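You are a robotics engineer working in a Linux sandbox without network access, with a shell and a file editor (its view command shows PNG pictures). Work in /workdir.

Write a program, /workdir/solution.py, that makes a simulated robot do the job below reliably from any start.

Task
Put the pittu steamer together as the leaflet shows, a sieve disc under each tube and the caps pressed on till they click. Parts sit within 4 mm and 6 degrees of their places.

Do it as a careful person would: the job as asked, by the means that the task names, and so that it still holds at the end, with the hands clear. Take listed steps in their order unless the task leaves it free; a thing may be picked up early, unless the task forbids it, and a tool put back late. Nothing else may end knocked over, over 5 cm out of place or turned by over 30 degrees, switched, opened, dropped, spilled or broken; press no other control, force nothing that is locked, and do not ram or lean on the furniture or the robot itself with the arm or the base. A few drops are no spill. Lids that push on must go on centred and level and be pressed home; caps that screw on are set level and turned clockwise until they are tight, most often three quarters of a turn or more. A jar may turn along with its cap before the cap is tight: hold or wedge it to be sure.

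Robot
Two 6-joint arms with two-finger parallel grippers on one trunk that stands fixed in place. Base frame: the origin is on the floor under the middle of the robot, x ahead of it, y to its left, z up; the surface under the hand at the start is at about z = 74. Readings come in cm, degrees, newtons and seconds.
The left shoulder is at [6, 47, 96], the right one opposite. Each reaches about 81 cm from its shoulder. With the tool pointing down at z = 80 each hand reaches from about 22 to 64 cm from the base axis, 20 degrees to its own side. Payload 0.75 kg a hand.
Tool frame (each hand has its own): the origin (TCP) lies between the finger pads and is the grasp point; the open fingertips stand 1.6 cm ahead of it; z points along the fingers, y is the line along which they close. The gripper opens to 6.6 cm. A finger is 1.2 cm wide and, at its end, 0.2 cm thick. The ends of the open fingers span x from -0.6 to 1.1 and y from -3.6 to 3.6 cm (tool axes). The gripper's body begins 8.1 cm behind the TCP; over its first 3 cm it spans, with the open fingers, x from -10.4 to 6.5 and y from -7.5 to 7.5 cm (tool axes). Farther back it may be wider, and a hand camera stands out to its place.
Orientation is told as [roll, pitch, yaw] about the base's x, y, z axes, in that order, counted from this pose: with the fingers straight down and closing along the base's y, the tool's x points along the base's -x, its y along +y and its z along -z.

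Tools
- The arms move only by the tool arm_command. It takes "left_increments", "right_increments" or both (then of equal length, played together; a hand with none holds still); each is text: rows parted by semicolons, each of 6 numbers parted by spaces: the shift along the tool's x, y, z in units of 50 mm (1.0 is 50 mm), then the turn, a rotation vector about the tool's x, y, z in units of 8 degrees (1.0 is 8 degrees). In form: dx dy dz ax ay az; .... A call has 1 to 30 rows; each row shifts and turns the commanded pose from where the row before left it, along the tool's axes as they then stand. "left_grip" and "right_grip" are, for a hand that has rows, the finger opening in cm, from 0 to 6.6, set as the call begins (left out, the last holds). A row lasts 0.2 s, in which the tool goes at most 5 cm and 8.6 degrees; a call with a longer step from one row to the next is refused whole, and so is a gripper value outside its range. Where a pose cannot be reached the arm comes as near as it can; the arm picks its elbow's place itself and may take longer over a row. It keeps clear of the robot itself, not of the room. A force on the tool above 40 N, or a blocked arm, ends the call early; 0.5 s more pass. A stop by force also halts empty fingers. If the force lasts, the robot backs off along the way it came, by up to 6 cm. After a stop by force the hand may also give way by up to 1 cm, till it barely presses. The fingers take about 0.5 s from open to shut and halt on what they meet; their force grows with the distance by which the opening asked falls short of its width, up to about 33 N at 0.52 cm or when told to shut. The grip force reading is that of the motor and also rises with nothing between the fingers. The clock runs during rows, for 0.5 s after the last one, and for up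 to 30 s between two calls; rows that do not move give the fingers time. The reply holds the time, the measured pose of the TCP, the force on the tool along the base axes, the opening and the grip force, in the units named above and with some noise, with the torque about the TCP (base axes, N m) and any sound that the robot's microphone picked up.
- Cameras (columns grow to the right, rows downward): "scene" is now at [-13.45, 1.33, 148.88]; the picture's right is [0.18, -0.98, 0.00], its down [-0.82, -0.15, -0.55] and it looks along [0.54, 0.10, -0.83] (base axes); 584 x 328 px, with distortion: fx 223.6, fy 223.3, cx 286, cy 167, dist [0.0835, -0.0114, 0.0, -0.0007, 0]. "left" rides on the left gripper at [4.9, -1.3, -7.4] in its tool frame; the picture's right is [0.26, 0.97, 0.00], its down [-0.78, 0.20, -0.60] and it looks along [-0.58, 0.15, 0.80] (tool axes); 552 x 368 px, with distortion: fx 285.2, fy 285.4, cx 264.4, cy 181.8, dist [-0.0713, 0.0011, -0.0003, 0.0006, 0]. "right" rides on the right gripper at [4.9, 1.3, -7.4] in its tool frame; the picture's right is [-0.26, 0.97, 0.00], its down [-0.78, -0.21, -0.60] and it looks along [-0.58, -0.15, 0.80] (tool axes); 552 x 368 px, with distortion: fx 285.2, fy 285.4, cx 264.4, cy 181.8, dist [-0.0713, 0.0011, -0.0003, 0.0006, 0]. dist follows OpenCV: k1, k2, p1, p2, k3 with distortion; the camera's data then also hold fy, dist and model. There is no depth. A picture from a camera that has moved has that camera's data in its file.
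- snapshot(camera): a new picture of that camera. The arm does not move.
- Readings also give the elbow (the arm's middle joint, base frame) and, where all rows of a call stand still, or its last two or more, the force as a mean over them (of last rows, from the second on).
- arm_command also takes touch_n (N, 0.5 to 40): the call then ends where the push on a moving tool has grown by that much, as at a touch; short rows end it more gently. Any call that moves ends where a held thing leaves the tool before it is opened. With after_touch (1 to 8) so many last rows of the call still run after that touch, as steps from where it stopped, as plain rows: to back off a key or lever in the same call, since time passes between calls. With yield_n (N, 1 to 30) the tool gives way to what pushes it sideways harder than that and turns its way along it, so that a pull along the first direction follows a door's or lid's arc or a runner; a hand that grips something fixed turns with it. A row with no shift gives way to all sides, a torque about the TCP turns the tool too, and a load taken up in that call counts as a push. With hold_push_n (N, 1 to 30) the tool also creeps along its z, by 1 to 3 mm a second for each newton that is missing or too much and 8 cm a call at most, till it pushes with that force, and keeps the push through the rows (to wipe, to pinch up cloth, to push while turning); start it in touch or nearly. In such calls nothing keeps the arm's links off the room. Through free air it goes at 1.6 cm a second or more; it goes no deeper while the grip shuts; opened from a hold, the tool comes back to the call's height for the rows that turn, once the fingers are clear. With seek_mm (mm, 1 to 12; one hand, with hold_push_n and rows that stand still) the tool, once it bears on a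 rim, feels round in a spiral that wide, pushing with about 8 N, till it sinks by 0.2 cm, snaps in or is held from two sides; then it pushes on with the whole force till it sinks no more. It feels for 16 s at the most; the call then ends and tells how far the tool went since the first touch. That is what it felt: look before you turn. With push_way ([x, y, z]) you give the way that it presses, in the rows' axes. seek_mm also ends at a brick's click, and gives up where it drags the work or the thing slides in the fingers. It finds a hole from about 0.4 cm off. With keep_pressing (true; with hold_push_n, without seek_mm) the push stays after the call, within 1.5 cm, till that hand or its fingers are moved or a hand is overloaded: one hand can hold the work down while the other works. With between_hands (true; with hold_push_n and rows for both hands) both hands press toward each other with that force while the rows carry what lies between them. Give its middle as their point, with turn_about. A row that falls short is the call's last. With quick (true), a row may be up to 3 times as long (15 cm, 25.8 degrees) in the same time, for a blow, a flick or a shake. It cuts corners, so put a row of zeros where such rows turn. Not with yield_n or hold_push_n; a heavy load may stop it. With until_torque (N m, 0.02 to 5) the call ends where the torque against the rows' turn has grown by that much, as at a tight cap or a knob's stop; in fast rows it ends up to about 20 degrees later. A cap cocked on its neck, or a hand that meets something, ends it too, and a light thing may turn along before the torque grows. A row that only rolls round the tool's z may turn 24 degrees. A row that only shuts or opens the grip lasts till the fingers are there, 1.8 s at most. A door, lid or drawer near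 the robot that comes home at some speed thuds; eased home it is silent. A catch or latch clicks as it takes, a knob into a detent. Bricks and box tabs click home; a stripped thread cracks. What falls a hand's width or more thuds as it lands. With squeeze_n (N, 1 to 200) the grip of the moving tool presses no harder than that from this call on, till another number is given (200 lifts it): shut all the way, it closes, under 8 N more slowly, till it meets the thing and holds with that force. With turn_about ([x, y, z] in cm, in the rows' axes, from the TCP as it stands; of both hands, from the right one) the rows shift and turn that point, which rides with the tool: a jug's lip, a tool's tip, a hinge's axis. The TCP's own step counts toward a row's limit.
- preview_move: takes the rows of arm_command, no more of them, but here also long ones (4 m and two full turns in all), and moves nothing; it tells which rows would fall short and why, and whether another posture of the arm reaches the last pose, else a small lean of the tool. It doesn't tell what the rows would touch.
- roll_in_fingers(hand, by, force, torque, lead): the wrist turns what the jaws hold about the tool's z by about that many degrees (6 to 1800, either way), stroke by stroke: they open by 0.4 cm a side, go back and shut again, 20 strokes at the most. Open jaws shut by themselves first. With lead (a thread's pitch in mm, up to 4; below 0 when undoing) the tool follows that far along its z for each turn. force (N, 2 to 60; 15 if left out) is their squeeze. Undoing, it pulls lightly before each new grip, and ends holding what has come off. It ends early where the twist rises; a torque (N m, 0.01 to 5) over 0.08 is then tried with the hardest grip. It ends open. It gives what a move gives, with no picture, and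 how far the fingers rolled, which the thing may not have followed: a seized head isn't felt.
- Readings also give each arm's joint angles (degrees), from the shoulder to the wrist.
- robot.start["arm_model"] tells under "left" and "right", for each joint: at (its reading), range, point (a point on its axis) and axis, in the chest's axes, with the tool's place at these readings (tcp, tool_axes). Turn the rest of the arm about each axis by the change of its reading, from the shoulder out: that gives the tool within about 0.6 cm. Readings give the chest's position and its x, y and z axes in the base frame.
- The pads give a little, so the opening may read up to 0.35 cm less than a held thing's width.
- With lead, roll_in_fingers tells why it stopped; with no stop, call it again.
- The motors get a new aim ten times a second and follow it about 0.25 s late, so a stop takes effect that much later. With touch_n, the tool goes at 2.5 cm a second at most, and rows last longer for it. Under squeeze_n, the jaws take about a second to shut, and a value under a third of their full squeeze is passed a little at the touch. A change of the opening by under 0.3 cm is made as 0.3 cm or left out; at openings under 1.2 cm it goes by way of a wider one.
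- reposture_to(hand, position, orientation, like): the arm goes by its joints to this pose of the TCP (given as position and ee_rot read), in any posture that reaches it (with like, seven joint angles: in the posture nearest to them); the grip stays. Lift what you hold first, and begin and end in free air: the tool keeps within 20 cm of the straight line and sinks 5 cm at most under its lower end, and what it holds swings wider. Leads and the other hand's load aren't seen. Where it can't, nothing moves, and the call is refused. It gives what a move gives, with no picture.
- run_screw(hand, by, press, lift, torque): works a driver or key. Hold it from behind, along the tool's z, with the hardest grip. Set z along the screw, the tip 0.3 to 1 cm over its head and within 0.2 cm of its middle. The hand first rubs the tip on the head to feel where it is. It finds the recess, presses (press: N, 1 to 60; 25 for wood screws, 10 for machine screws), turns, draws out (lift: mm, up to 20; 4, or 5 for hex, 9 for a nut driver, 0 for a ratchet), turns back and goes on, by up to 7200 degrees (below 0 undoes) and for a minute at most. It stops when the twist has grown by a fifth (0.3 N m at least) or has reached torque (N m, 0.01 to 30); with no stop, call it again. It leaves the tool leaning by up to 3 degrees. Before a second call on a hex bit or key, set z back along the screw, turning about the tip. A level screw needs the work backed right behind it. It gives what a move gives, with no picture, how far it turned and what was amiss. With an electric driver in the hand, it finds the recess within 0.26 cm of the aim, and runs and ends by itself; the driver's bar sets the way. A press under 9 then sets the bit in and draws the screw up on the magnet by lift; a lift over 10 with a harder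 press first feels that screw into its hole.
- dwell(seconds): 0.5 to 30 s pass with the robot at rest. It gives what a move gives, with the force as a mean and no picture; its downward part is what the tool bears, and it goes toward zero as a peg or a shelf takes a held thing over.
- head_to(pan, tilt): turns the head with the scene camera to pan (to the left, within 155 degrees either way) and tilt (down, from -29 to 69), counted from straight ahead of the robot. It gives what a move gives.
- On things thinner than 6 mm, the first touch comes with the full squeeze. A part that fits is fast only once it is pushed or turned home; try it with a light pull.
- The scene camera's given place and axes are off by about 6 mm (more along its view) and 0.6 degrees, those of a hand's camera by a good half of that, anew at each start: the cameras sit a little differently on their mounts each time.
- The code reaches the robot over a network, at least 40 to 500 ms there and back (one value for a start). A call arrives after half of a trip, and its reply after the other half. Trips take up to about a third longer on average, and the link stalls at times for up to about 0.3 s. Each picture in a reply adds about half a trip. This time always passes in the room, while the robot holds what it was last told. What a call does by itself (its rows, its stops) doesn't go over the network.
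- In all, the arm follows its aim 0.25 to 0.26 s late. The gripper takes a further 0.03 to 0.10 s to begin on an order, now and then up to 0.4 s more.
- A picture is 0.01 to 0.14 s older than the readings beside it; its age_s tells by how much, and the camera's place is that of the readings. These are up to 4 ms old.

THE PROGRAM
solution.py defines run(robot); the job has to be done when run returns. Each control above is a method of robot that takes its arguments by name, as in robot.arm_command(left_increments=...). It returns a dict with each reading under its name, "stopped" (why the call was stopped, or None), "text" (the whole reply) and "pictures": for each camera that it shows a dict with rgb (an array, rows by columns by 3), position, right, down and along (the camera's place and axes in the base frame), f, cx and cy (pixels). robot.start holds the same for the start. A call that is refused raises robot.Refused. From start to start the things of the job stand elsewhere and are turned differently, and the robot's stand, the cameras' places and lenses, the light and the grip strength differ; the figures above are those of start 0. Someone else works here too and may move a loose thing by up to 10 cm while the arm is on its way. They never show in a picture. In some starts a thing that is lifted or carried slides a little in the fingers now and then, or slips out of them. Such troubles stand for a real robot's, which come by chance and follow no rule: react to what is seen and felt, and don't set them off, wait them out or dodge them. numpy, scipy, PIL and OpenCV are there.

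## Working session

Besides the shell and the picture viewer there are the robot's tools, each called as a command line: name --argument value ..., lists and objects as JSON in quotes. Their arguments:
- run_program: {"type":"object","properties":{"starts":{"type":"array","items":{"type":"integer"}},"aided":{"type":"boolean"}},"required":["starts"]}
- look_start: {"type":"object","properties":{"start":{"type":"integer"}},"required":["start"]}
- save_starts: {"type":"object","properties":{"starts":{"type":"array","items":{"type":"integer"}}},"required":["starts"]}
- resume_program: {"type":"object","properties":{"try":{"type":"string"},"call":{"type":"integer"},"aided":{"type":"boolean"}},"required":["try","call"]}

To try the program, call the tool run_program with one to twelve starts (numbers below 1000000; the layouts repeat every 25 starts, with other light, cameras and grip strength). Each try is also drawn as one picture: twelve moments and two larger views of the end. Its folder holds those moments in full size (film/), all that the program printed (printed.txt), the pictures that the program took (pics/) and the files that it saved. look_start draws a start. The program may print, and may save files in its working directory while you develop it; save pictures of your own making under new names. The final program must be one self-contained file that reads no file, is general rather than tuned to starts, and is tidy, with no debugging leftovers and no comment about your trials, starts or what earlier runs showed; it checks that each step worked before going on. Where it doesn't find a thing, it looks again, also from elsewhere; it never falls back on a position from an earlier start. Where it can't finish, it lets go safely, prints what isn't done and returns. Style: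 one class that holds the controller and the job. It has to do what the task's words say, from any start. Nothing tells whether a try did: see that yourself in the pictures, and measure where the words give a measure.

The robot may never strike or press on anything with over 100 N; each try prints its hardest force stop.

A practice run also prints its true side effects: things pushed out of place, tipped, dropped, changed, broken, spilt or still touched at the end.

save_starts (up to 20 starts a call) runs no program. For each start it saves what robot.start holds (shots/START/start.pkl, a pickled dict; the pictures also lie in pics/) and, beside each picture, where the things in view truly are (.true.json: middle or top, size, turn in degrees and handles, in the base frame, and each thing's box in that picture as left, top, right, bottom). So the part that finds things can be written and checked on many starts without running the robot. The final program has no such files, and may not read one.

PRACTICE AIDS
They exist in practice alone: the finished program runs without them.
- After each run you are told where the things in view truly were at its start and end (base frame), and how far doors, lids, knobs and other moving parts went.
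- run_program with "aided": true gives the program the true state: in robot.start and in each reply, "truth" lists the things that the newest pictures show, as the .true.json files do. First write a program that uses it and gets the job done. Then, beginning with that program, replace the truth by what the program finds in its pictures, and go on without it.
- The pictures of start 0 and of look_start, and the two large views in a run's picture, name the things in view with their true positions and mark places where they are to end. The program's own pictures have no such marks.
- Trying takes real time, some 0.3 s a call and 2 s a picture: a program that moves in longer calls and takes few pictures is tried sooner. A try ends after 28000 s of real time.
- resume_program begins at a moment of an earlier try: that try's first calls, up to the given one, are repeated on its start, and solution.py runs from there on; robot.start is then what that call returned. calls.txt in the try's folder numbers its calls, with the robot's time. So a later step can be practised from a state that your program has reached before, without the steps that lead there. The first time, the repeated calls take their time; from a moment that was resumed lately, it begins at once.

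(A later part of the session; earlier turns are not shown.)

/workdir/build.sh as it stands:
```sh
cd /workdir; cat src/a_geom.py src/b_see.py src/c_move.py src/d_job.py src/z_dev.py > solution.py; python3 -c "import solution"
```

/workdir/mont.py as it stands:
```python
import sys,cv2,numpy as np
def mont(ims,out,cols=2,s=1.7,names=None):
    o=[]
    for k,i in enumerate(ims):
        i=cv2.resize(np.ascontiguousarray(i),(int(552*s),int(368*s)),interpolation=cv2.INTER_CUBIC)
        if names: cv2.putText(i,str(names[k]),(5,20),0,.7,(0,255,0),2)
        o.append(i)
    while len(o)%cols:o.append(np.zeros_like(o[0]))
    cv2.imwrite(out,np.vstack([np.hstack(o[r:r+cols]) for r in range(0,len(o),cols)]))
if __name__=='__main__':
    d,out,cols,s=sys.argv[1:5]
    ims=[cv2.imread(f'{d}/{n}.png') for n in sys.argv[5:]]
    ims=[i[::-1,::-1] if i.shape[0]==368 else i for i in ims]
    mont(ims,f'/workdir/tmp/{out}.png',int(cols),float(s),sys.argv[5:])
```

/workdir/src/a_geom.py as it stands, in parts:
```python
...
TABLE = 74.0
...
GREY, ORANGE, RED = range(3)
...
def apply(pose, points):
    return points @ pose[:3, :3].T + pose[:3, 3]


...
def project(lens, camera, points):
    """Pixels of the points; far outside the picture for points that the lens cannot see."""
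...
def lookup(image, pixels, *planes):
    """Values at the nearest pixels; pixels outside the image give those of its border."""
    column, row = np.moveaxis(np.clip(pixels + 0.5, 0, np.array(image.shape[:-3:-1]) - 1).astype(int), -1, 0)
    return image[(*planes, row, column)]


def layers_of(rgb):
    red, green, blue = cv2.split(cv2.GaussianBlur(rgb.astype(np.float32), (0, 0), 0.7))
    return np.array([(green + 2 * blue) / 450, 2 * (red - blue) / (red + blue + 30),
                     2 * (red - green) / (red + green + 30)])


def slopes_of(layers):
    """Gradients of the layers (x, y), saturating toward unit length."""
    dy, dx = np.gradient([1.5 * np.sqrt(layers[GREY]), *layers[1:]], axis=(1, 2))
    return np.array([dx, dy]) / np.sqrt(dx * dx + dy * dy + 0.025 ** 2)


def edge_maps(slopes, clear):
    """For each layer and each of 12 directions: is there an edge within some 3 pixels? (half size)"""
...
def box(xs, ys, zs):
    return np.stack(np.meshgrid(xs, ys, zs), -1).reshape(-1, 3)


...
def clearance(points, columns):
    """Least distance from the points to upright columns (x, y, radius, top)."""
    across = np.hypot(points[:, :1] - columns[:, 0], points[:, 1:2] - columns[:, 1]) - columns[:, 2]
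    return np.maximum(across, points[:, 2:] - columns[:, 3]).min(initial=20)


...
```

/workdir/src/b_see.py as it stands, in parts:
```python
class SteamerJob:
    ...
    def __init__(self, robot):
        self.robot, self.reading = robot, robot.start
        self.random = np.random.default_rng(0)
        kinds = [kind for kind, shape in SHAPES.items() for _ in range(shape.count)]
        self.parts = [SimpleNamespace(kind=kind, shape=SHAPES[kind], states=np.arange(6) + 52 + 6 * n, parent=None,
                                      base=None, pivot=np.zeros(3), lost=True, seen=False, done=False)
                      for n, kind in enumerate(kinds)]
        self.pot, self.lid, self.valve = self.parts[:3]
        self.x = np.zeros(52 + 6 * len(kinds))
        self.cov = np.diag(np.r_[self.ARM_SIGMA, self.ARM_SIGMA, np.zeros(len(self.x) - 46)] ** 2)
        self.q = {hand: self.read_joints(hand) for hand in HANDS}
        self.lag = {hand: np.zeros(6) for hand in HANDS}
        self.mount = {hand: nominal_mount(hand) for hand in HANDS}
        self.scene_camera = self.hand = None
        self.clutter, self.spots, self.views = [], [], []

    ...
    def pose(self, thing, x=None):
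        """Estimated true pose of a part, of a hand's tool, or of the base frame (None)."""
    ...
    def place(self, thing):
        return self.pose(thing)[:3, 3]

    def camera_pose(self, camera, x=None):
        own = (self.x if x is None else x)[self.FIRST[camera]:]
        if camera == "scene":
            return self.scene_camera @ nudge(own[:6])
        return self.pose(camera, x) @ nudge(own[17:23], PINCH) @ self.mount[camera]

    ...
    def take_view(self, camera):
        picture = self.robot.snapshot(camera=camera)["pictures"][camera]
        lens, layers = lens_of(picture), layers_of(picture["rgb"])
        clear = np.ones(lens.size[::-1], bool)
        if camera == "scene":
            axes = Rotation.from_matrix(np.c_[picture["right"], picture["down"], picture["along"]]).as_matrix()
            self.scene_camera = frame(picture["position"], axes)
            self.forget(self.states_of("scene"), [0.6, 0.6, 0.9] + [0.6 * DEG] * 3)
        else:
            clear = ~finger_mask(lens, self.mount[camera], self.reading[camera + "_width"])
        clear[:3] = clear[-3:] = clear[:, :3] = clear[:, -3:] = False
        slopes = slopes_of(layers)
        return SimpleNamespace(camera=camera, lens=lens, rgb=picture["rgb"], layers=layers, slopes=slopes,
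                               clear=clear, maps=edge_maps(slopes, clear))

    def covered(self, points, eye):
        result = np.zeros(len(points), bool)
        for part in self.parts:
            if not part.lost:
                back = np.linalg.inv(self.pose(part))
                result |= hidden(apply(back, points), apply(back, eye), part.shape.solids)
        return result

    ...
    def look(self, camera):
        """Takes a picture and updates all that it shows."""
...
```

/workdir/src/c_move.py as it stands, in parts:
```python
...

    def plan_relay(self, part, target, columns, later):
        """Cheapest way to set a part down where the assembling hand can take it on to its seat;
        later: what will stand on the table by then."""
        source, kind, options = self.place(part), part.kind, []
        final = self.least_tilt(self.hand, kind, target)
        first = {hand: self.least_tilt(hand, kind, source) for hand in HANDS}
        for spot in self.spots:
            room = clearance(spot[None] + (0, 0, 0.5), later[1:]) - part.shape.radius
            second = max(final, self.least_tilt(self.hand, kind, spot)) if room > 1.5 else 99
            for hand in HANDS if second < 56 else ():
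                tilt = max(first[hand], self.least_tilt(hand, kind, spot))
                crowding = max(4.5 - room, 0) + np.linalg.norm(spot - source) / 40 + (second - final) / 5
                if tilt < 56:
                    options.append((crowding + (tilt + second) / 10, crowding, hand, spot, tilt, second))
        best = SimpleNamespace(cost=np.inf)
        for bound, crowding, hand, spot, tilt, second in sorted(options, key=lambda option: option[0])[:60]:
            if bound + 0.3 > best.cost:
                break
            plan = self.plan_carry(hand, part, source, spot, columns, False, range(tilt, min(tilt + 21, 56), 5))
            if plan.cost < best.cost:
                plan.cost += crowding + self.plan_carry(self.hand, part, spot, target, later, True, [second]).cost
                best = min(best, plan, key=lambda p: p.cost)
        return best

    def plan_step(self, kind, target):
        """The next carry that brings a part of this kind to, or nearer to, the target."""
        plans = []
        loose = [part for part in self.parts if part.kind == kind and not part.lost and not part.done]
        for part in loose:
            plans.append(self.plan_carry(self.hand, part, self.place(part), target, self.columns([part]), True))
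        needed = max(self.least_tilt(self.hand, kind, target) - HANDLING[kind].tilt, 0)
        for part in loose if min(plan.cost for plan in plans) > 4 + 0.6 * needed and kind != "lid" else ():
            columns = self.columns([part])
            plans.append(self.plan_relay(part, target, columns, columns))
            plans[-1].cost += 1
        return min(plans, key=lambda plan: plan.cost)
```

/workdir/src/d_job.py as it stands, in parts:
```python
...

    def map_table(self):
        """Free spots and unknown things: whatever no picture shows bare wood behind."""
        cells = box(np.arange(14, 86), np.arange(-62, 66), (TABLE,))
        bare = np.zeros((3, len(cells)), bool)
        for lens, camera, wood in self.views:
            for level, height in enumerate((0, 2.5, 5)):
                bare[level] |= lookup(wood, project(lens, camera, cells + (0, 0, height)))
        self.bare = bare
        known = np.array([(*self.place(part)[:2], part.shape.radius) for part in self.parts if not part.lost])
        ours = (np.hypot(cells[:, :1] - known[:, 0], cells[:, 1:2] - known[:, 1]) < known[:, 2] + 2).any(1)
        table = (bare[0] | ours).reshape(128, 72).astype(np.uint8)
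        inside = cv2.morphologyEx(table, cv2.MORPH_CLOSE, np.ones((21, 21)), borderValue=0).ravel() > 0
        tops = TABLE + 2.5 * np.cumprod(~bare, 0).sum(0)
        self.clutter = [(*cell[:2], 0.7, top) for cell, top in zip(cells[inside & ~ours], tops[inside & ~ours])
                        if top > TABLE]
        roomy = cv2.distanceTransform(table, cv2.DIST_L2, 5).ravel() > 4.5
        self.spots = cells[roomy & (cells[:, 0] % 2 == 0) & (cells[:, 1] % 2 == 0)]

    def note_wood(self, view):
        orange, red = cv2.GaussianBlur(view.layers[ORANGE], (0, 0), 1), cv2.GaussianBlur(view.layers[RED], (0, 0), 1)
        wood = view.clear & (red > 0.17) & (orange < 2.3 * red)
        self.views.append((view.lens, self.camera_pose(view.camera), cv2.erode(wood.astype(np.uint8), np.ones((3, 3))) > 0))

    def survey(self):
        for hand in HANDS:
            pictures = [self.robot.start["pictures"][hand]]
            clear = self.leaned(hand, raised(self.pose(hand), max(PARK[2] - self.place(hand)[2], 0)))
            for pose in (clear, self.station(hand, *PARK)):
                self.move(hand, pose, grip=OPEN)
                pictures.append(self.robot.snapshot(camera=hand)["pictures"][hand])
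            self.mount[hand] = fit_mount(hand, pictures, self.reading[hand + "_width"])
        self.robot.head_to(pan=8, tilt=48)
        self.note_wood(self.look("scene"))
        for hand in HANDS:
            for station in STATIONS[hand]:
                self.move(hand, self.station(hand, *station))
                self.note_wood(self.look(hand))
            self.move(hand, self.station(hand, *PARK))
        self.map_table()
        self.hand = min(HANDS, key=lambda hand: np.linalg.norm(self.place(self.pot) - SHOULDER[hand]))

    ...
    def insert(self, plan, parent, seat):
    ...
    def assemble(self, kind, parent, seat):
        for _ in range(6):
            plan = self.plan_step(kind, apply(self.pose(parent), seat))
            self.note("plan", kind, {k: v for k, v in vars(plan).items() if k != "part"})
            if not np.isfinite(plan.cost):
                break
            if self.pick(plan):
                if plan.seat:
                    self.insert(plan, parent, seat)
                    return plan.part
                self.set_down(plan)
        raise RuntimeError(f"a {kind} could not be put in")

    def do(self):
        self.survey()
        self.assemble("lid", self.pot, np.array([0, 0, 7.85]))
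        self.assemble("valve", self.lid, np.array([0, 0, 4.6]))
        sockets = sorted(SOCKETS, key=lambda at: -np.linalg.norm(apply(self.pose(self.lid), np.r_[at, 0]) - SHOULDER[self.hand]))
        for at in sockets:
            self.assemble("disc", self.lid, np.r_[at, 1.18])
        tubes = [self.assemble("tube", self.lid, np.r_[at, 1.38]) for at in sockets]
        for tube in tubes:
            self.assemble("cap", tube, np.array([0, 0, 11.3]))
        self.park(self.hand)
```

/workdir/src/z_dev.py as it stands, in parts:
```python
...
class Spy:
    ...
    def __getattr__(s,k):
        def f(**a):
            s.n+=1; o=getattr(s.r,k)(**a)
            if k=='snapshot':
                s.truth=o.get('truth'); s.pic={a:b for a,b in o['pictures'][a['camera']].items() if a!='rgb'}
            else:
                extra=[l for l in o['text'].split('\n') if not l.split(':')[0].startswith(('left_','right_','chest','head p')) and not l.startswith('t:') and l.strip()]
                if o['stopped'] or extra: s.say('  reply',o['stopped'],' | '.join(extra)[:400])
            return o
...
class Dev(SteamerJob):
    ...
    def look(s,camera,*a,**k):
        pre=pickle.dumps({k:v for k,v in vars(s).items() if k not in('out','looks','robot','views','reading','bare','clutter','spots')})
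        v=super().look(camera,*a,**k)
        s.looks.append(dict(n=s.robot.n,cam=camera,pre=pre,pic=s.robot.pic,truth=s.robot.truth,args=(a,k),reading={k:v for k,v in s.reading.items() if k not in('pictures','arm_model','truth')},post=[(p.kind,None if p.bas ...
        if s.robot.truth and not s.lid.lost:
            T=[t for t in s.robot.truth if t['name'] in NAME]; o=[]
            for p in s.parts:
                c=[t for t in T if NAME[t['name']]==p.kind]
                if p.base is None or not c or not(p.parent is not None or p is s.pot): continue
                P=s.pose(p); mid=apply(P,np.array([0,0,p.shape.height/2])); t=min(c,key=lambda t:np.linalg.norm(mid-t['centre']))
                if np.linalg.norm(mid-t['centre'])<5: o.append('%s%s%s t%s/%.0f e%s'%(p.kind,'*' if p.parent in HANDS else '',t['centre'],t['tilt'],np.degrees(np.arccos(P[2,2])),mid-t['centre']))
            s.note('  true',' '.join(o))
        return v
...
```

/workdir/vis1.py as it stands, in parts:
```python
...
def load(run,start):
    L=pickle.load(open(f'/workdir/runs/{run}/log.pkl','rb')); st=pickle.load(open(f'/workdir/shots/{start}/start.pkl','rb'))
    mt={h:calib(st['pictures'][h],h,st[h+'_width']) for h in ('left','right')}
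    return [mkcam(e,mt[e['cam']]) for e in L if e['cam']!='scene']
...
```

```bash
cd /workdir; sed -i "s/and not l.startswith('t:') and l.strip()/and not l.startswith('t:') and l.strip() and 'joints allow' not in l/" src/z_dev.py; grep -v -e ' try ' -e allow runs/010_start0/log.txt | cut -c1-260 | tail -n 32 | head -22; cat > tmp/map.py <<'E'
import sys,pickle,cv2,numpy as np
o=[]
for r in sys.argv[1:]:
    d=pickle.load(open(f'/workdir/runs/{r}/looks.pkl','rb')); im=np.zeros((72*6,128*6,3),np.uint8)
    px=lambda x,y:(int((65-y)*6),int((85-x)*6))
    b=d['bare'][0].reshape(128,72).T[::-1,::-1]; im[np.kron(b,np.ones((6,6)))>0]=(40,70,110)
    for x,y,r_,t in d['clutter']: cv2.circle(im,px(x,y),3,(0,int((t-74)*33),255),-1)
    for s in d['spots']: cv2.circle(im,px(*s[:2]),1,(0,255,0),-1)
    for k,P,*_ in d['looks'][11]['post']:
        if P is not None: cv2.circle(im,px(*P[:2,3]),int(6*{'pot':9.3,'lid':8.8,'valve':1.1}.get(k,2.6)),(255,255,255),1)
    o.append(im)
if len(o)%2:o.append(0*o[0])
cv2.imwrite('/workdir/tmp/v.png',np.vstack([np.hstack(o[i:i+2]) for i in range(0,len(o),2)]))
E
python3 tmp/map.py 010_start0 010_start5
```

```text
 63 travel left 2.0 2.6 16
 65 fit lid 0.83/0.5 valve 1.00/0.5 disc 1.00/0.3 tube 0.81/0.5 cap 1.00/1.0 cap 0.21/0.5
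 65 fit lid 0.83/0.5 valve 1.00/0.5 disc 1.00/0.3 tube 0.81/0.5 cap 1.00/1.0
 65   true pot[42.7, 12.3, 78.4] t0/0 e[1.21 0.51 0.01] lid[42.7, 12.3, 85.0] t0/0 e[1.27 0.54 0.06] valve*[42.6, 12.4, 91.3] t1/1 e[1.2  0.53 0.01]
 68 fit lid 0.86/0.5 valve 1.00/0.5 tube 0.81/0.5 cap 0.97/1.0 cap 0.23/0.4
 68 fit lid 0.86/0.5 valve 1.00/0.5 tube 0.81/0.5 cap 0.97/1.0
 68   true pot[42.7, 12.3, 78.4] t0/0 e[1.21 0.51 0.01] lid[42.7, 12.3, 85.0] t0/0 e[1.27 0.54 0.06] valve*[42.8, 12.2, 89.9] t1/0 e[ 1.23  0.59 -0.06]
 68 align [ 0.05 -0.06  0.58]
 69 align [0.   0.03 0.39]
 70 fit lid 0.82/0.5 valve 1.00/0.5 tube 0.80/0.5 cap 0.92/1.0 cap 0.18/0.3
 70 fit lid 0.82/0.5 valve 1.00/0.5 tube 0.80/0.5 cap 0.92/1.0
 70   true pot[42.7, 12.3, 78.4] t0/0 e[1.21 0.51 0.01] lid[42.7, 12.3, 85.0] t0/0 e[1.27 0.54 0.07] valve*[42.7, 12.3, 89.7] t1/0 e[ 1.28  0.57 -0.05]
 70 align [0.01 0.03 0.38]
 71 enter [ 0.04 -0.03  1.11] [0.6, -0.5, 1.8]
 72 seat [0.04 0.01 0.11] [1.2, -0.9, 4.5]
 73 fit lid 0.82/0.4 valve 1.00/0.5 tube 0.00/0.2 tube 0.77/0.5 cap 0.76/1.0
 73 fit lid 0.82/0.4 valve 1.00/0.5 tube 0.77/0.5 cap 0.76/1.0
 73   true pot[42.7, 12.3, 78.4] t0/0 e[1.21 0.51 0.01] lid[42.7, 12.3, 85.0] t0/0 e[1.27 0.54 0.07] valve*[42.8, 12.3, 88.0] t1/0 e[ 1.21  0.56 -0.03]
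 76 fit lid 0.85/0.6 valve 1.00/1.0 disc 1.00/0.3 tube 0.75/1.0 cap 1.00/0.8
 76   true pot[42.7, 12.3, 78.4] t0/0 e[1.21 0.51 0.01] lid[42.7, 12.3, 85.0] t0/0 e[1.27 0.54 0.07] valve[42.8, 12.3, 88.0] t0/0 e[ 1.27  0.55 -0.15]
 76 plan disc cost=inf
 76 EXC Traceback (most recent call last):
```

View /workdir/tmp/v.png

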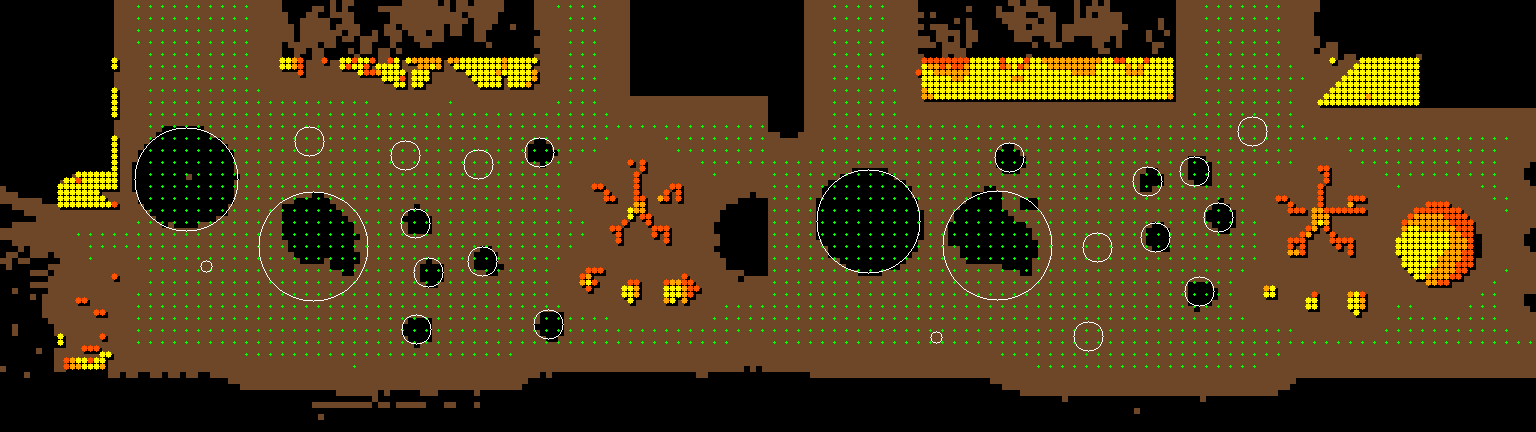

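```bash
cd /workdir; cat > tmp/h.py <<'E'
import sys,pickle;sys.path.insert(0,'/workdir')
exec(open('src/a_geom.py').read())
from mont import mont
ims=[]
for run,n in (('010_start0','010_scene'),('010_start0','014_left'),('009_start13','011_left'),('009_start31','024_right'),('009_start11','013_left'),('009_start22','011_left')):
    import glob
    fs=sorted(glob.glob(f'runs/{run}/pics/*_{n[4:]}.png')); f=min(fs,key=lambda f:abs(int(f.split('/')[-1][:3])-int(n[:3])))
    im=cv2.imread(f); L=layers_of(im[...,::-1]); o,r=[cv2.GaussianBlur(l,(0,0),1.2) for l in L[1:]]
    fl=(lambda a:a) if 'scene' in f else (lambda a:a[::-1,::-1])
    ims+=[fl(im),fl(cv2.applyColorMap(np.uint8(np.clip(r/.7,0,1)*255),cv2.COLORMAP_JET)),fl(cv2.applyColorMap(np.uint8(np.clip((o-1.4*r+.1)/.7,0,1)*255),cv2.COLORMAP_JET))]
mont(ims,'tmp/v.png',3,.85)
E
python3 tmp/h.py
```

```text
(no output)
```

View /workdir/tmp/v.png

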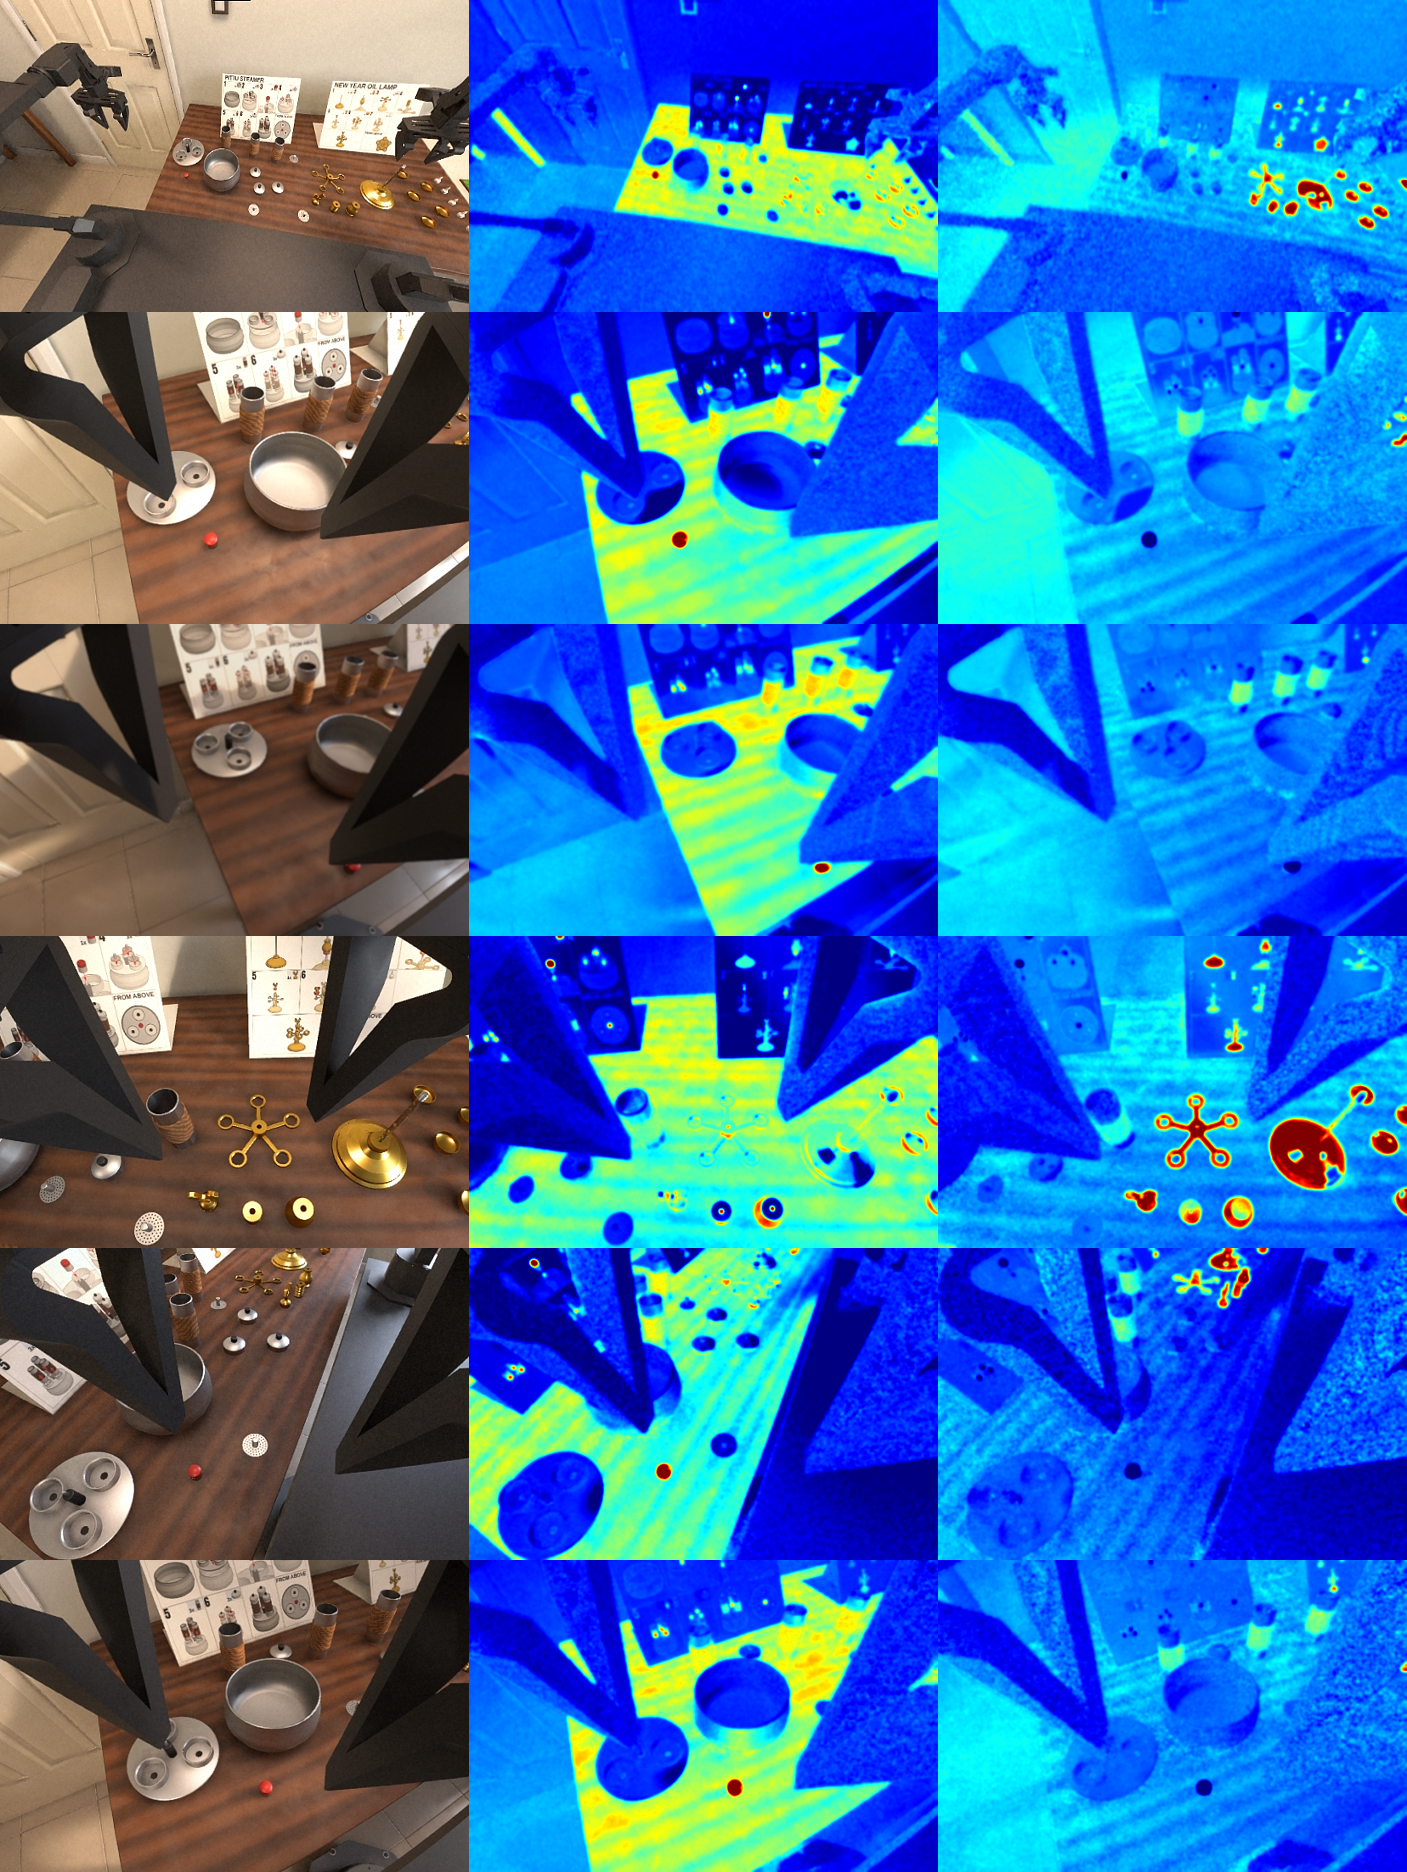

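```bash
cd /workdir; python3 - <<'E'
s=open('/workdir/src/d_job.py').read()
a=s.index("    def map_table(self):"); b=s.index("    def survey(self):")
s=s[:a]+'''    def map_table(self, views):
        """Free spots and foreign things, from where the pictures show bare wood."""
        cells = box(np.arange(14, 86), np.arange(-62, 66), (TABLE,))
        votes, levels = np.zeros(len(cells)), np.ones((3, len(cells)), bool)
        for view, camera in views:
            pixels = project(view.lens, camera, cells)
            weight = lookup(view.clear, pixels) * ~self.covered(cells + (0, 0, 0.1), camera[:3, 3])
            votes += weight * (lookup(view.wood, pixels) - 0.55) / np.linalg.norm(cells - camera[:3, 3], axis=1) ** 2
            for level in (1, 2):
                levels[level] &= ~lookup(view.wood, project(view.lens, camera, cells + (0, 0, 2 * level)))
        known = np.array([(*self.place(part)[:2], part.shape.radius, 99) for part in self.parts if not part.lost])
        ours = (np.hypot(cells[:, :1] - known[:, 0], cells[:, 1:2] - known[:, 1]) < known[:, 2] + 1.5).any(1)
        bare = ((votes > 0) | ours).reshape(128, 72).astype(np.uint8)
        bare = np.maximum(bare, ~cv2.dilate(cv2.erode(1 - bare, np.ones((2, 2))), np.ones((5, 5))) & 1)
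        self.bare = [bare.ravel() > 0]
        table = np.zeros_like(bare)
        cv2.fillConvexPoly(table, cv2.convexHull(cv2.findNonZero(cv2.erode(bare, np.ones((5, 5))))), 1)
        foreign = (table > bare).ravel() & (cv2.dilate(bare, np.ones((7, 7))).ravel() > 0)
        tops = TABLE + 2.5 * np.cumprod(levels, 0).sum(0)
        self.clutter = [(*cell[:2], 1.0, top) for cell, top in zip(cells[foreign], tops[foreign])]
        roomy = cv2.distanceTransform(bare, cv2.DIST_L2, 5).ravel() > 4.5
        self.spots = cells[roomy & (cells[:, 0] % 2 == 0) & (cells[:, 1] % 2 == 0)]

'''+s[b:]
s=s.replace('''        self.note_wood(self.look("scene"))
''','''        self.look("scene")
        views = []
''').replace("self.note_wood(self.look(hand))","views.append((self.look(hand), self.camera_pose(hand)))").replace("self.map_table()","self.map_table(views)")
s=s.replace("plan = self.plan_step(kind, apply(self.pose(parent), seat))","plan = self.plan_step(kind, parent, apply(self.pose(parent), seat))")
s=s.replace("0, 0, 7.85","0, 0, 8.0").replace("0, 0, 4.6","0, 0, 4.8")
open('/workdir/src/d_job.py','w').write(s)
s=open('/workdir/src/b_see.py').read()
s=s.replace("clear=clear, maps=edge_maps(slopes, clear))","clear=clear, maps=edge_maps(slopes, clear), wood=wood_of(layers, clear))")
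s=s.replace("self.clutter, self.spots, self.views = [], [], []","self.clutter, self.spots = [], []")
open('/workdir/src/b_see.py','w').write(s)
s=open('/workdir/src/a_geom.py').read()
s=s.replace('''def slopes_of(''','''def wood_of(layers, clear):
    """Where the picture has the colour of the table top."""
    red = cv2.GaussianBlur(layers[RED], (0, 0), 1.2)
    yellow = cv2.GaussianBlur(layers[ORANGE], (0, 0), 1.2) - 1.4 * red
    brown = clear & (red > 0.24)
    if not brown.any():
        return brown
    return clear & (red > 0.56 * np.median(red[brown])) & (yellow < np.median(yellow[brown]) + 0.14)


def slopes_of(''')
open('/workdir/src/a_geom.py','w').write(s)
s=open('/workdir/src/c_move.py').read()
s=s.replace('''    def plan_step(self, kind, target):''','''    def plan_step(self, kind, parent, target):''')
s=s.replace('''target, self.columns([part]), True))''','''target, self.columns([part, parent]), True))''')
s=s.replace('''            columns = self.columns([part])
            plans.append(self.plan_relay(part, target, columns, columns))''','''            plans.append(self.plan_relay(part, parent, target))''')
s=s.replace('''    def plan_relay(self, part, target, columns, later):
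        """Cheapest way to set a part down where the assembling hand can take it on to its seat;
        later: what will stand on the table by then."""
''','''    def plan_relay(self, part, parent, target, future=()):
        """Cheapest way to set a part down where the assembling hand can take it on to its seat;
        future: columns that will have come up by then."""
        columns, later = self.columns([part]), self.columns([part, parent], future)
''')
s=s.replace("room = clearance(spot[None] + (0, 0, 0.5), later[1:]) - part.shape.radius","room = clearance(spot[None] - (0, 0, 50), columns[1:]) - part.shape.radius")
open('/workdir/src/c_move.py','w').write(s)
s=open('/workdir/src/z_dev.py').read()
s=s.replace("'views',","")
open('/workdir/src/z_dev.py','w').write(s)
E
sh build.sh
```

```text
(no output)
```

run_program --starts '[0,5]' --aided true

```text
start 0: the program ran to its end; ended at 282 s after 136 calls; force stops 0; side effects: none; picture: runs/011_start0/film.png
truly, at the start (base frame, cm): steamer pot middle [42.7, 12.3, 78.4], turned 88.0 degrees; steamer lid middle [54.1, 33.3, 77.0], turned 175.0 degrees; valve weight middle [39.6, 30.1, 75.2], turned 85.0 degrees; sieve disc middle [28.7, -4.8, 75.2], turned 174.0 degrees; pittu tube middle [60.1, 12.6, 80.2], turned -156.0 degrees; sieve disc middle [58.0, -25.6, 75.2], turned -60.0 degrees; pittu tube middle [57.6, -3.3, 80.2], turned 174.0 degrees; sieve disc middle [29.3, -26.9, 75.2], turned -120.0 degrees; pittu tube middle [56.0, -15.5, 80.2], turned 51.0 degrees; tube cap middle [46.5, -4.8, 75.7], turned 79.0 degrees; tube cap middle [38.2, -7.0, 75.7], turned 86.0 degrees; tube cap middle [39.9, -16.0, 75.7], turned 33.0 degrees; brass cockerel middle [36.0,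 -32.9, 77.4], turned -90.0 degrees; ribbed stem middle [34.0, -40.0, 76.1], turned 90.0 degrees; five-armed crown middle [49.1, -41.5, 75.1], turned -90.0 degrees; bulbous stem middle [34.0, -47.0, 76.8], turned 90.0 degrees
truly, at the end (base frame, cm): steamer pot middle [42.7, 12.3, 78.4], turned 88.0 degrees; steamer lid middle [42.8, 12.3, 85.0], turned 148.0 degrees; valve weight middle [42.8, 12.2, 88.0], turned 69.0 degrees; sieve disc middle [47.8, 12.1, 84.4], turned -159.0 degrees; pittu tube middle [60.1, 12.6, 80.2], turned -156.0 degrees; sieve disc middle [58.0, -25.6, 75.2], turned -60.0 degrees; pittu tube middle [57.6, -3.3, 80.2], turned 174.0 degrees; sieve disc middle [40.1, 7.9, 84.4], turned -148.0 degrees; pittu tube middle [56.0, -15.5, 80.2], turned 51.0 degrees; tube cap middle [46.5, -4.8, 75.7], turned 79.0 degrees; tube cap middle [38.2, -7.0, 75.7], turned 86.0 degrees; tube cap middle [39.9, -16.0, 75.7], turned 33.0 degrees; bulbous stem middle [34.0, -47.0, 76.8], turned 90.0 degrees; ribbed stem middle [34.0, -40.0, 76.1], turned 90.0 degrees; brass cockerel middle [36.0, -32.9, 77.4], turned -90.0 degrees; lamp foot middle [44.0, -61.0, 83.1], turned 90.0 degrees
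p(kind, parent, apply(self.pose(parent), seat))
  File "solution.py", line 927, in plan_step
    for part in loose if min(plan.cost for plan in plans) > 4 + 0.6 * needed and kind != "lid" else ():
                         ~~~^^^^^^^^^^^^^^^^^^^^^^^^^^^^^
ValueError: min() iterable argument is empty

cpu 49

start 5: the program ran to its end; ended at 654 s after 356 calls; force stops 0; side effects: none; picture: runs/011_start5/film.png
truly, at the start (base frame, cm): steamer pot middle [43.7, 27.0, 78.4], turned 91.0 degrees; steamer lid middle [47.8, 48.4, 77.0], turned -170.0 degrees; valve weight middle [28.5, 37.1, 75.2], turned 54.0 degrees; sieve disc middle [58.4, 25.0, 75.2], turned -66.0 degrees; pittu tube middle [28.6, 11.8, 80.2], turned -63.0 degrees; sieve disc middle [36.1, -6.6, 75.2], turned 161.0 degrees; pittu tube middle [43.4, 10.4, 80.2], turned -53.0 degrees; sieve disc middle [54.4, 2.0, 75.2], turned 162.0 degrees; pittu tube middle [62.7, -15.5, 80.2], turned 116.0 degrees; tube cap middle [56.0, -5.9, 75.7], turned -93.0 degrees; tube cap middle [45.1, 0.7, 75.7], turned 94.0 degrees; tube cap middle [48.4, -9.8, 75.7], turned 88.0 degrees; brass cockerel middle [36.0, -17.9, 77.4], turned -90.0 degrees; ribbed stem middle [34.0, -25.0, 76.1], turned 90.0 degrees; bulbous stem middle [34.0, -32.0, 76.8], turned 90.0 degrees; five-armed crown middle [49.1, -26.5, 75.1], turned -90.0 degrees
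truly, at the end (base frame, cm): steamer pot middle [43.7, 27.0, 78.4], turned 91.0 degrees; steamer lid middle [43.8, 27.0, 85.0], turned 178.0 degrees; valve weight middle [43.8, 26.9, 88.0], turned 34.0 degrees; pittu tube middle [43.6, 21.9, 89.6], turned -40.0 degrees; pittu tube middle [48.4, 29.4, 89.6], turned -32.0 degrees; pittu tube middle [39.5, 29.7, 89.6], turned -178.0 degrees; tube cap middle [39.5, 29.7, 96.4], turned -62.0 degrees; tube cap middle [48.4, 29.4, 96.4], turned 121.0 degrees; tube cap middle [43.6, 21.9, 96.4], turned 121.0 degrees; lamp foot middle [44.0, -46.0, 83.1], turned 90.0 degrees; bulbous stem middle [34.0, -32.0, 76.8], turned 90.0 degrees; oil cup middle [34.0, -60.0, 75.1], turned 90.0 degrees; oil cup middle [44.4, -60.0, 75.1], turned 90.0 degrees; ribbed stem middle [34.0, -25.0, 76.1], turned 90.0 degrees; oil cup middle [39.2, -67.6, 75.1], turned 90.0 degrees; oil cup middle [54.8, -60.0, 75.1], turned 90.0 degrees
cpu 111
```

```bash
cd /workdir; grep -v -e ' try ' -e ' fit ' runs/011_start5/log.txt | cut -c1-330 | tail -n +60 | grep -v true | head -190
```

```text
 89 pickmiss [0.11 0.13 0.04]
 90 grip disc 1.05 32.7
 92 travel left 1.3 1.5 28
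 97 align [0.03 0.05 0.42]
 98 align [0.03 0.05 0.41]
 99 enter [-0.01 -0.08  1.41] [-0.3, -1.4, 0.9]
100 seat [ 0.01 -0.01 -0.04] [0.9, -0.1, 2.6]
104 plan disc cost=4.1 hand=left tilt=0.0 take=45.0 put=-30.0 target=[43.9 21.8 83.2] seat=True
104 travel left 2.0 3.1 11
109 pickmiss [ 0.29 -0.13  0.35]
110 pickmiss [-0.09  0.08 -0.24]
111 pickmiss [ 0.11 -0.02  0.08]
112 grip disc 1.05 33.1
114 travel left 1.1 1.6 26
119 align [-0.09 -0.09  0.43]
120 align [ 0.06 -0.15  0.35]
121 align [-0.09  0.06  0.14]
122 align [0.06 0.05 0.4 ]
123 align [0.08 0.03 0.37]
124 align [-0.14  0.05  0.19]
125 align [-0.13  0.06  0.18]
126 align [ 0.2  -0.14  0.58]
128 align [-0.19  0.13  0.27]
129 enter [-0.19  0.16  1.53] [-5.4, 3.1, 3.8]
130 seat [ 0.24 -0.12 -0.17] [0.9, -1.6, 6.3]
134 plan disc cost=3.6 hand=left tilt=20.0 take=0.0 put=0.0 target=[39.8 29.6 83.2] seat=True
134 travel left 1.3 1.5 16
139 pickmiss [ 0.02 -0.09  0.14]
140 grip disc 1.05 32.6
142 travel left 1.4 1.6 24
147 align [ 0.06 -0.02  0.52]
148 align [ 0.05 -0.02  0.52]
149 enter [ 0.12 -0.09  1.46] [0.7, -0.1, 2.2]
150 seat [ 0.17 -0.06  0.4 ] [-2.1, 2.8, 10.6]
154 plan tube cost=0.0 hand=left tilt=0.0 take=0.0 put=0.0 target=[48.6 29.3 83.4] seat=True
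154 travel left 2.0 2.1 17
159 pickmiss [ 0.03 -0.11  0.13]
160 grip tube 4.7 33.2
162 travel left 1.1 1.3 21
167 align [ 0.44 -0.18  0.79]
168 align [-0.02 -0.02  0.48]
169 align [-0.01 -0.02  0.48]
170 enter [ 0.05 -0.04  1.47] [0.8, -0.2, 1.4]
171 seat [-0.08  0.05  0.15] [0.9, -0.6, 0.7]
175 plan tube cost=0.7 hand=left tilt=0.0 take=0.0 put=0.0 target=[43.9 21.8 83.4] seat=True
175 travel left 1.6 1.8 16
180 pickmiss [ 0.01  0.1  -0.03]
181 grip tube 4.75 32.7
183 travel left 1.2 1.4 15
188 align [0.1  0.02 0.77]
189 align [0.11 0.03 0.65]
190 align [-0.01  0.11  0.5 ]
191 align [-0.14 -0.09  0.34]
192 align [ 0.13 -0.18  0.6 ]
193 align [-0.1   0.18  0.14]
194 align [0.07 0.   0.54]
195 align [ 0.09 -0.03  0.57]
196 enter [ 0.02 -0.    1.1 ] [0.7, 0.4, -0.2]
197 seat [-0.04 -0.01  0.1 ] [0.4, 0.8, 0.9]
201 plan tube cost=3.8 hand=right tilt=20.0 take=0.0 put=0.0 target=[34. -4. 74.] seat=False
201 travel left 1.3 2.4 19
202 travel right 2.0 3.1 28
203   reply None right hand out of reach, approached as far as the arm can: row 24 (row 24: the arm is stretched; short by 1.0 cm and 1.0 degrees)
207 pickmiss [0.09 0.11 0.22]
208 pickmiss [-0.17  0.03 -0.51]
209 pickmiss [0.05 0.01 0.21]
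210 grip tube 4.75 33.5
212 travel right 2.0 2.3 21
215 down [ 0.12 -0.11  0.18]
218 plan tube cost=0.0 hand=left tilt=0.0 take=0.0 put=0.0 target=[39.8 29.6 83.4] seat=True
218 travel right 2.0 2.9 31
220 travel left 2.0 3.4 37
226 pickmiss [ 0.29 -0.07  0.17]
227 pickmiss [ 0.06  0.12 -0.14]
228 grip tube 4.75 32.6
230 travel left 1.2 1.4 27
235 align [0.01 0.07 0.66]
236 align [-0.    0.07  0.66]
237 enter [-0.05 -0.    1.34] [0.5, 0.7, 1.7]
238 seat [ 0.03 -0.02  0.07] [-0.3, 0.4, 8.4]
242 plan cap cost=0.5 hand=left tilt=5.0 take=0.0 put=0.0 target=[48.5 29.2 94.7] seat=True
242 travel left 1.4 1.6 21
247 pickmiss [-0.19  0.2  -0.27]
248 pickmiss [ 0.08 -0.2   0.39]
249 pickmiss [-0.04  0.25 -0.31]
250 grip cap 1.43 32.9
252 travel left 2.0 2.5 24
257 align [ 0.04 -0.03  0.66]
258 align [ 0.04 -0.03  0.66]
259 enter [-0.04 -0.02  0.86] [0.6, 1.2, 1.6]
260 seat [-0.    0.03  0.11] [-1.6, 0.8, 4.1]
262   reply None heard: snap
262 press [ 0.36 -0.07 -0.15] t: 473.5
left_position: [48.53, 29.38, 98.47]
left_ee_rot: [-2.0, -8.0, -21.5]
left_ft_force: [-2.3, 0.6, 25.1]
left_mean force: [-1.72, 0.55, 21.84]
left_wrist_torque: [0.31, 0.53, 0.0]
left_width: 1.43
left_gripper_force: 33.2
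left_joint angles: [21.6, 15.4, 0.0, 84.4, 2.1, 72.3, -0.6]
left_elbow: [18.81, 41.9, 123.29]
right_position: [31.12, -46.5, 107.98]
right_ee_rot: [6.1, 0.9, -4.7]
right_ft_force: [-0.1, 0.8, -0.2]
right_mean force: [0.39, 0.06, 0.08]
right_wrist_torque: [0.01, 0.02, 0.0]
right_width: 6.56
right_gripper_force: 0.0
right_joint angles: [-3.8, -20.0, 0.0, 106.9, 6.2, 93.9, 1.3]
right_elbow: [1.31, -46.71, 126.19]
left joints allow a turn about the tool's z of: [170.0, -170.0]
chest position: [-0.06, -0.01, 96.0]
chest axes: [[1.0, 0.0, 0.0006], [0.0, 1.0, 0.0002], [-0.0006, -0.0002, 1.0]]
head pan, tilt: [8.1, 48.0]
heard: snap
265 plan cap cost=1.3 hand=right tilt=0.0 take=0.0 put=0.0 target=[40. -2. 74.] seat=False
265 travel left 0.9 2.0 16
266 travel right 2.0 5.1 32
272 pickmiss [ 0.13 -0.19 -0.39]
273 pickmiss [-0.03 -0.13 -0.34]
274 pickmiss [-0.11  0.05  0.1 ]
275 grip cap 1.43 33.1
277 travel right 2.0 2.3 8
280 down [-0.02 -0.02  0.15]
283 plan cap cost=0.0 hand=left tilt=0.0 take=0.0 put=0.0 target=[43.8 21.7 94.7] seat=True
283 travel right 2.0 3.6 37
285 travel left 2.0 5.1 38
291 pickmiss [ 0.19 -0.1   0.23]
292 pickmiss [-0.2   0.16 -0.41]
293 pickmiss [ 0.11 -0.31  0.22]
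294 grip cap 1.43 33.3
296 travel left 2.0 2.5 22
301 align [ 0.01 -0.08  0.42]
302 align [-0.03  0.03  0.1 ]
303 align [-0.02  0.03  0.09]
304 enter [0.16 0.08 0.99] [5.9, -4.7, 1.5]
305 seat [ 0.11 -0.04  0.06] [1.6, -0.8, 5.1]
307   reply None heard: snap
307 press [ 0.43 -0.33 -0.33] t: 561.2
left_position: [44.49, 21.21, 98.78]
left_ee_rot: [-2.6, -5.3, -32.6]
left_ft_force: [-2.0, 0.4, 23.6]
left_mean force: [0.37, -0.37, 20.9]
left_wrist_torque: [0.27, 0.15, 0.03]
left_width: 1.43
left_gripper_force: 32.8
left_joint angles: [32.7, 17.7, 0.0, 80.2, 2.6, 76.9, -0.5]
left_elbow: [18.4, 39.01, 122.82]
right_position: [30.78, -46.66, 108.35]
right_ee_rot: [6.5, 0.2, -4.8]
right_ft_force: [1.3, 0.4, 0.3]
right_mean force: [1.06, 0.84, 0.19]
right_wrist_torque: [-0.01, -0.01, -0.07]
right_width: 3.43
right_gripper_force: 0.0
right_joint angles: [-4.4, -21.0, 0.0, 107.1, 6.5, 94.1, 0.8]
right_elbow: [0.82, -46.6, 126.08]
left joints allow a turn about the tool's z of: [170.0, -170.0]
chest position: [-0.04, -0.0, 96.0]
chest axes: [[1.0, 0.0, 0.0004], [0.0, 1.0, 0.0001], [-0.0004, -0.0001, 1.0]]
head pan, tilt: [8.1, 48.0]
heard: snap
310 plan cap cost=2.9 hand=right tilt=15.0 take=0.0 put=0.0 target=[46.  4. 74.] seat=False
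310 travel left 1.1 2.4 18
311 travel right 2.0 4.9 35
317 pickmiss [0.19 0.01 0.2 ]
318 pickmiss [-0.2  -0.32 -0.45]
319 pickmiss [0.17 0.31 0.09]
320 grip cap 1.43 33.4
322 travel right 2.0 2.3 9
325 down [0.14 0.18 0.63]
328 plan cap cost=0.0 hand=left tilt=0.0 take=0.0 put=0.0 target=[39.7 29.5 94.8] seat=True
328 travel right 2.0 4.2 39
330 travel left 2.0 5.1 35
336 pickmiss [ 0.17 -0.05  0.16]
337 pickmiss [-0.05  0.16 -0.37]
338 pickmiss [ 0.09 -0.05  0.41]
339 grip cap 1.38 32.9
341 travel left 1.9 2.5 26
346 align [-0.12 -0.02  0.6 ]
347 align [ 0.05 -0.04  0.5 ]
348 align [ 0.04 -0.03  0.51]
349 enter [-0.09  0.08  0.71] [0.6, 0.2, 1.1]
350 seat [ 0.05 -0.11  0.1 ] [0.1, -0.1, 2.2]
352   reply None heard: snap
352 press [ 0.51 -0.22 -0.17] t: 647.5
left_position: [40.34, 29.11, 99.11]
left_ee_rot: [-2.0, -4.1, -26.0]
left_ft_force: [0.7, 1.8, 25.8]
```

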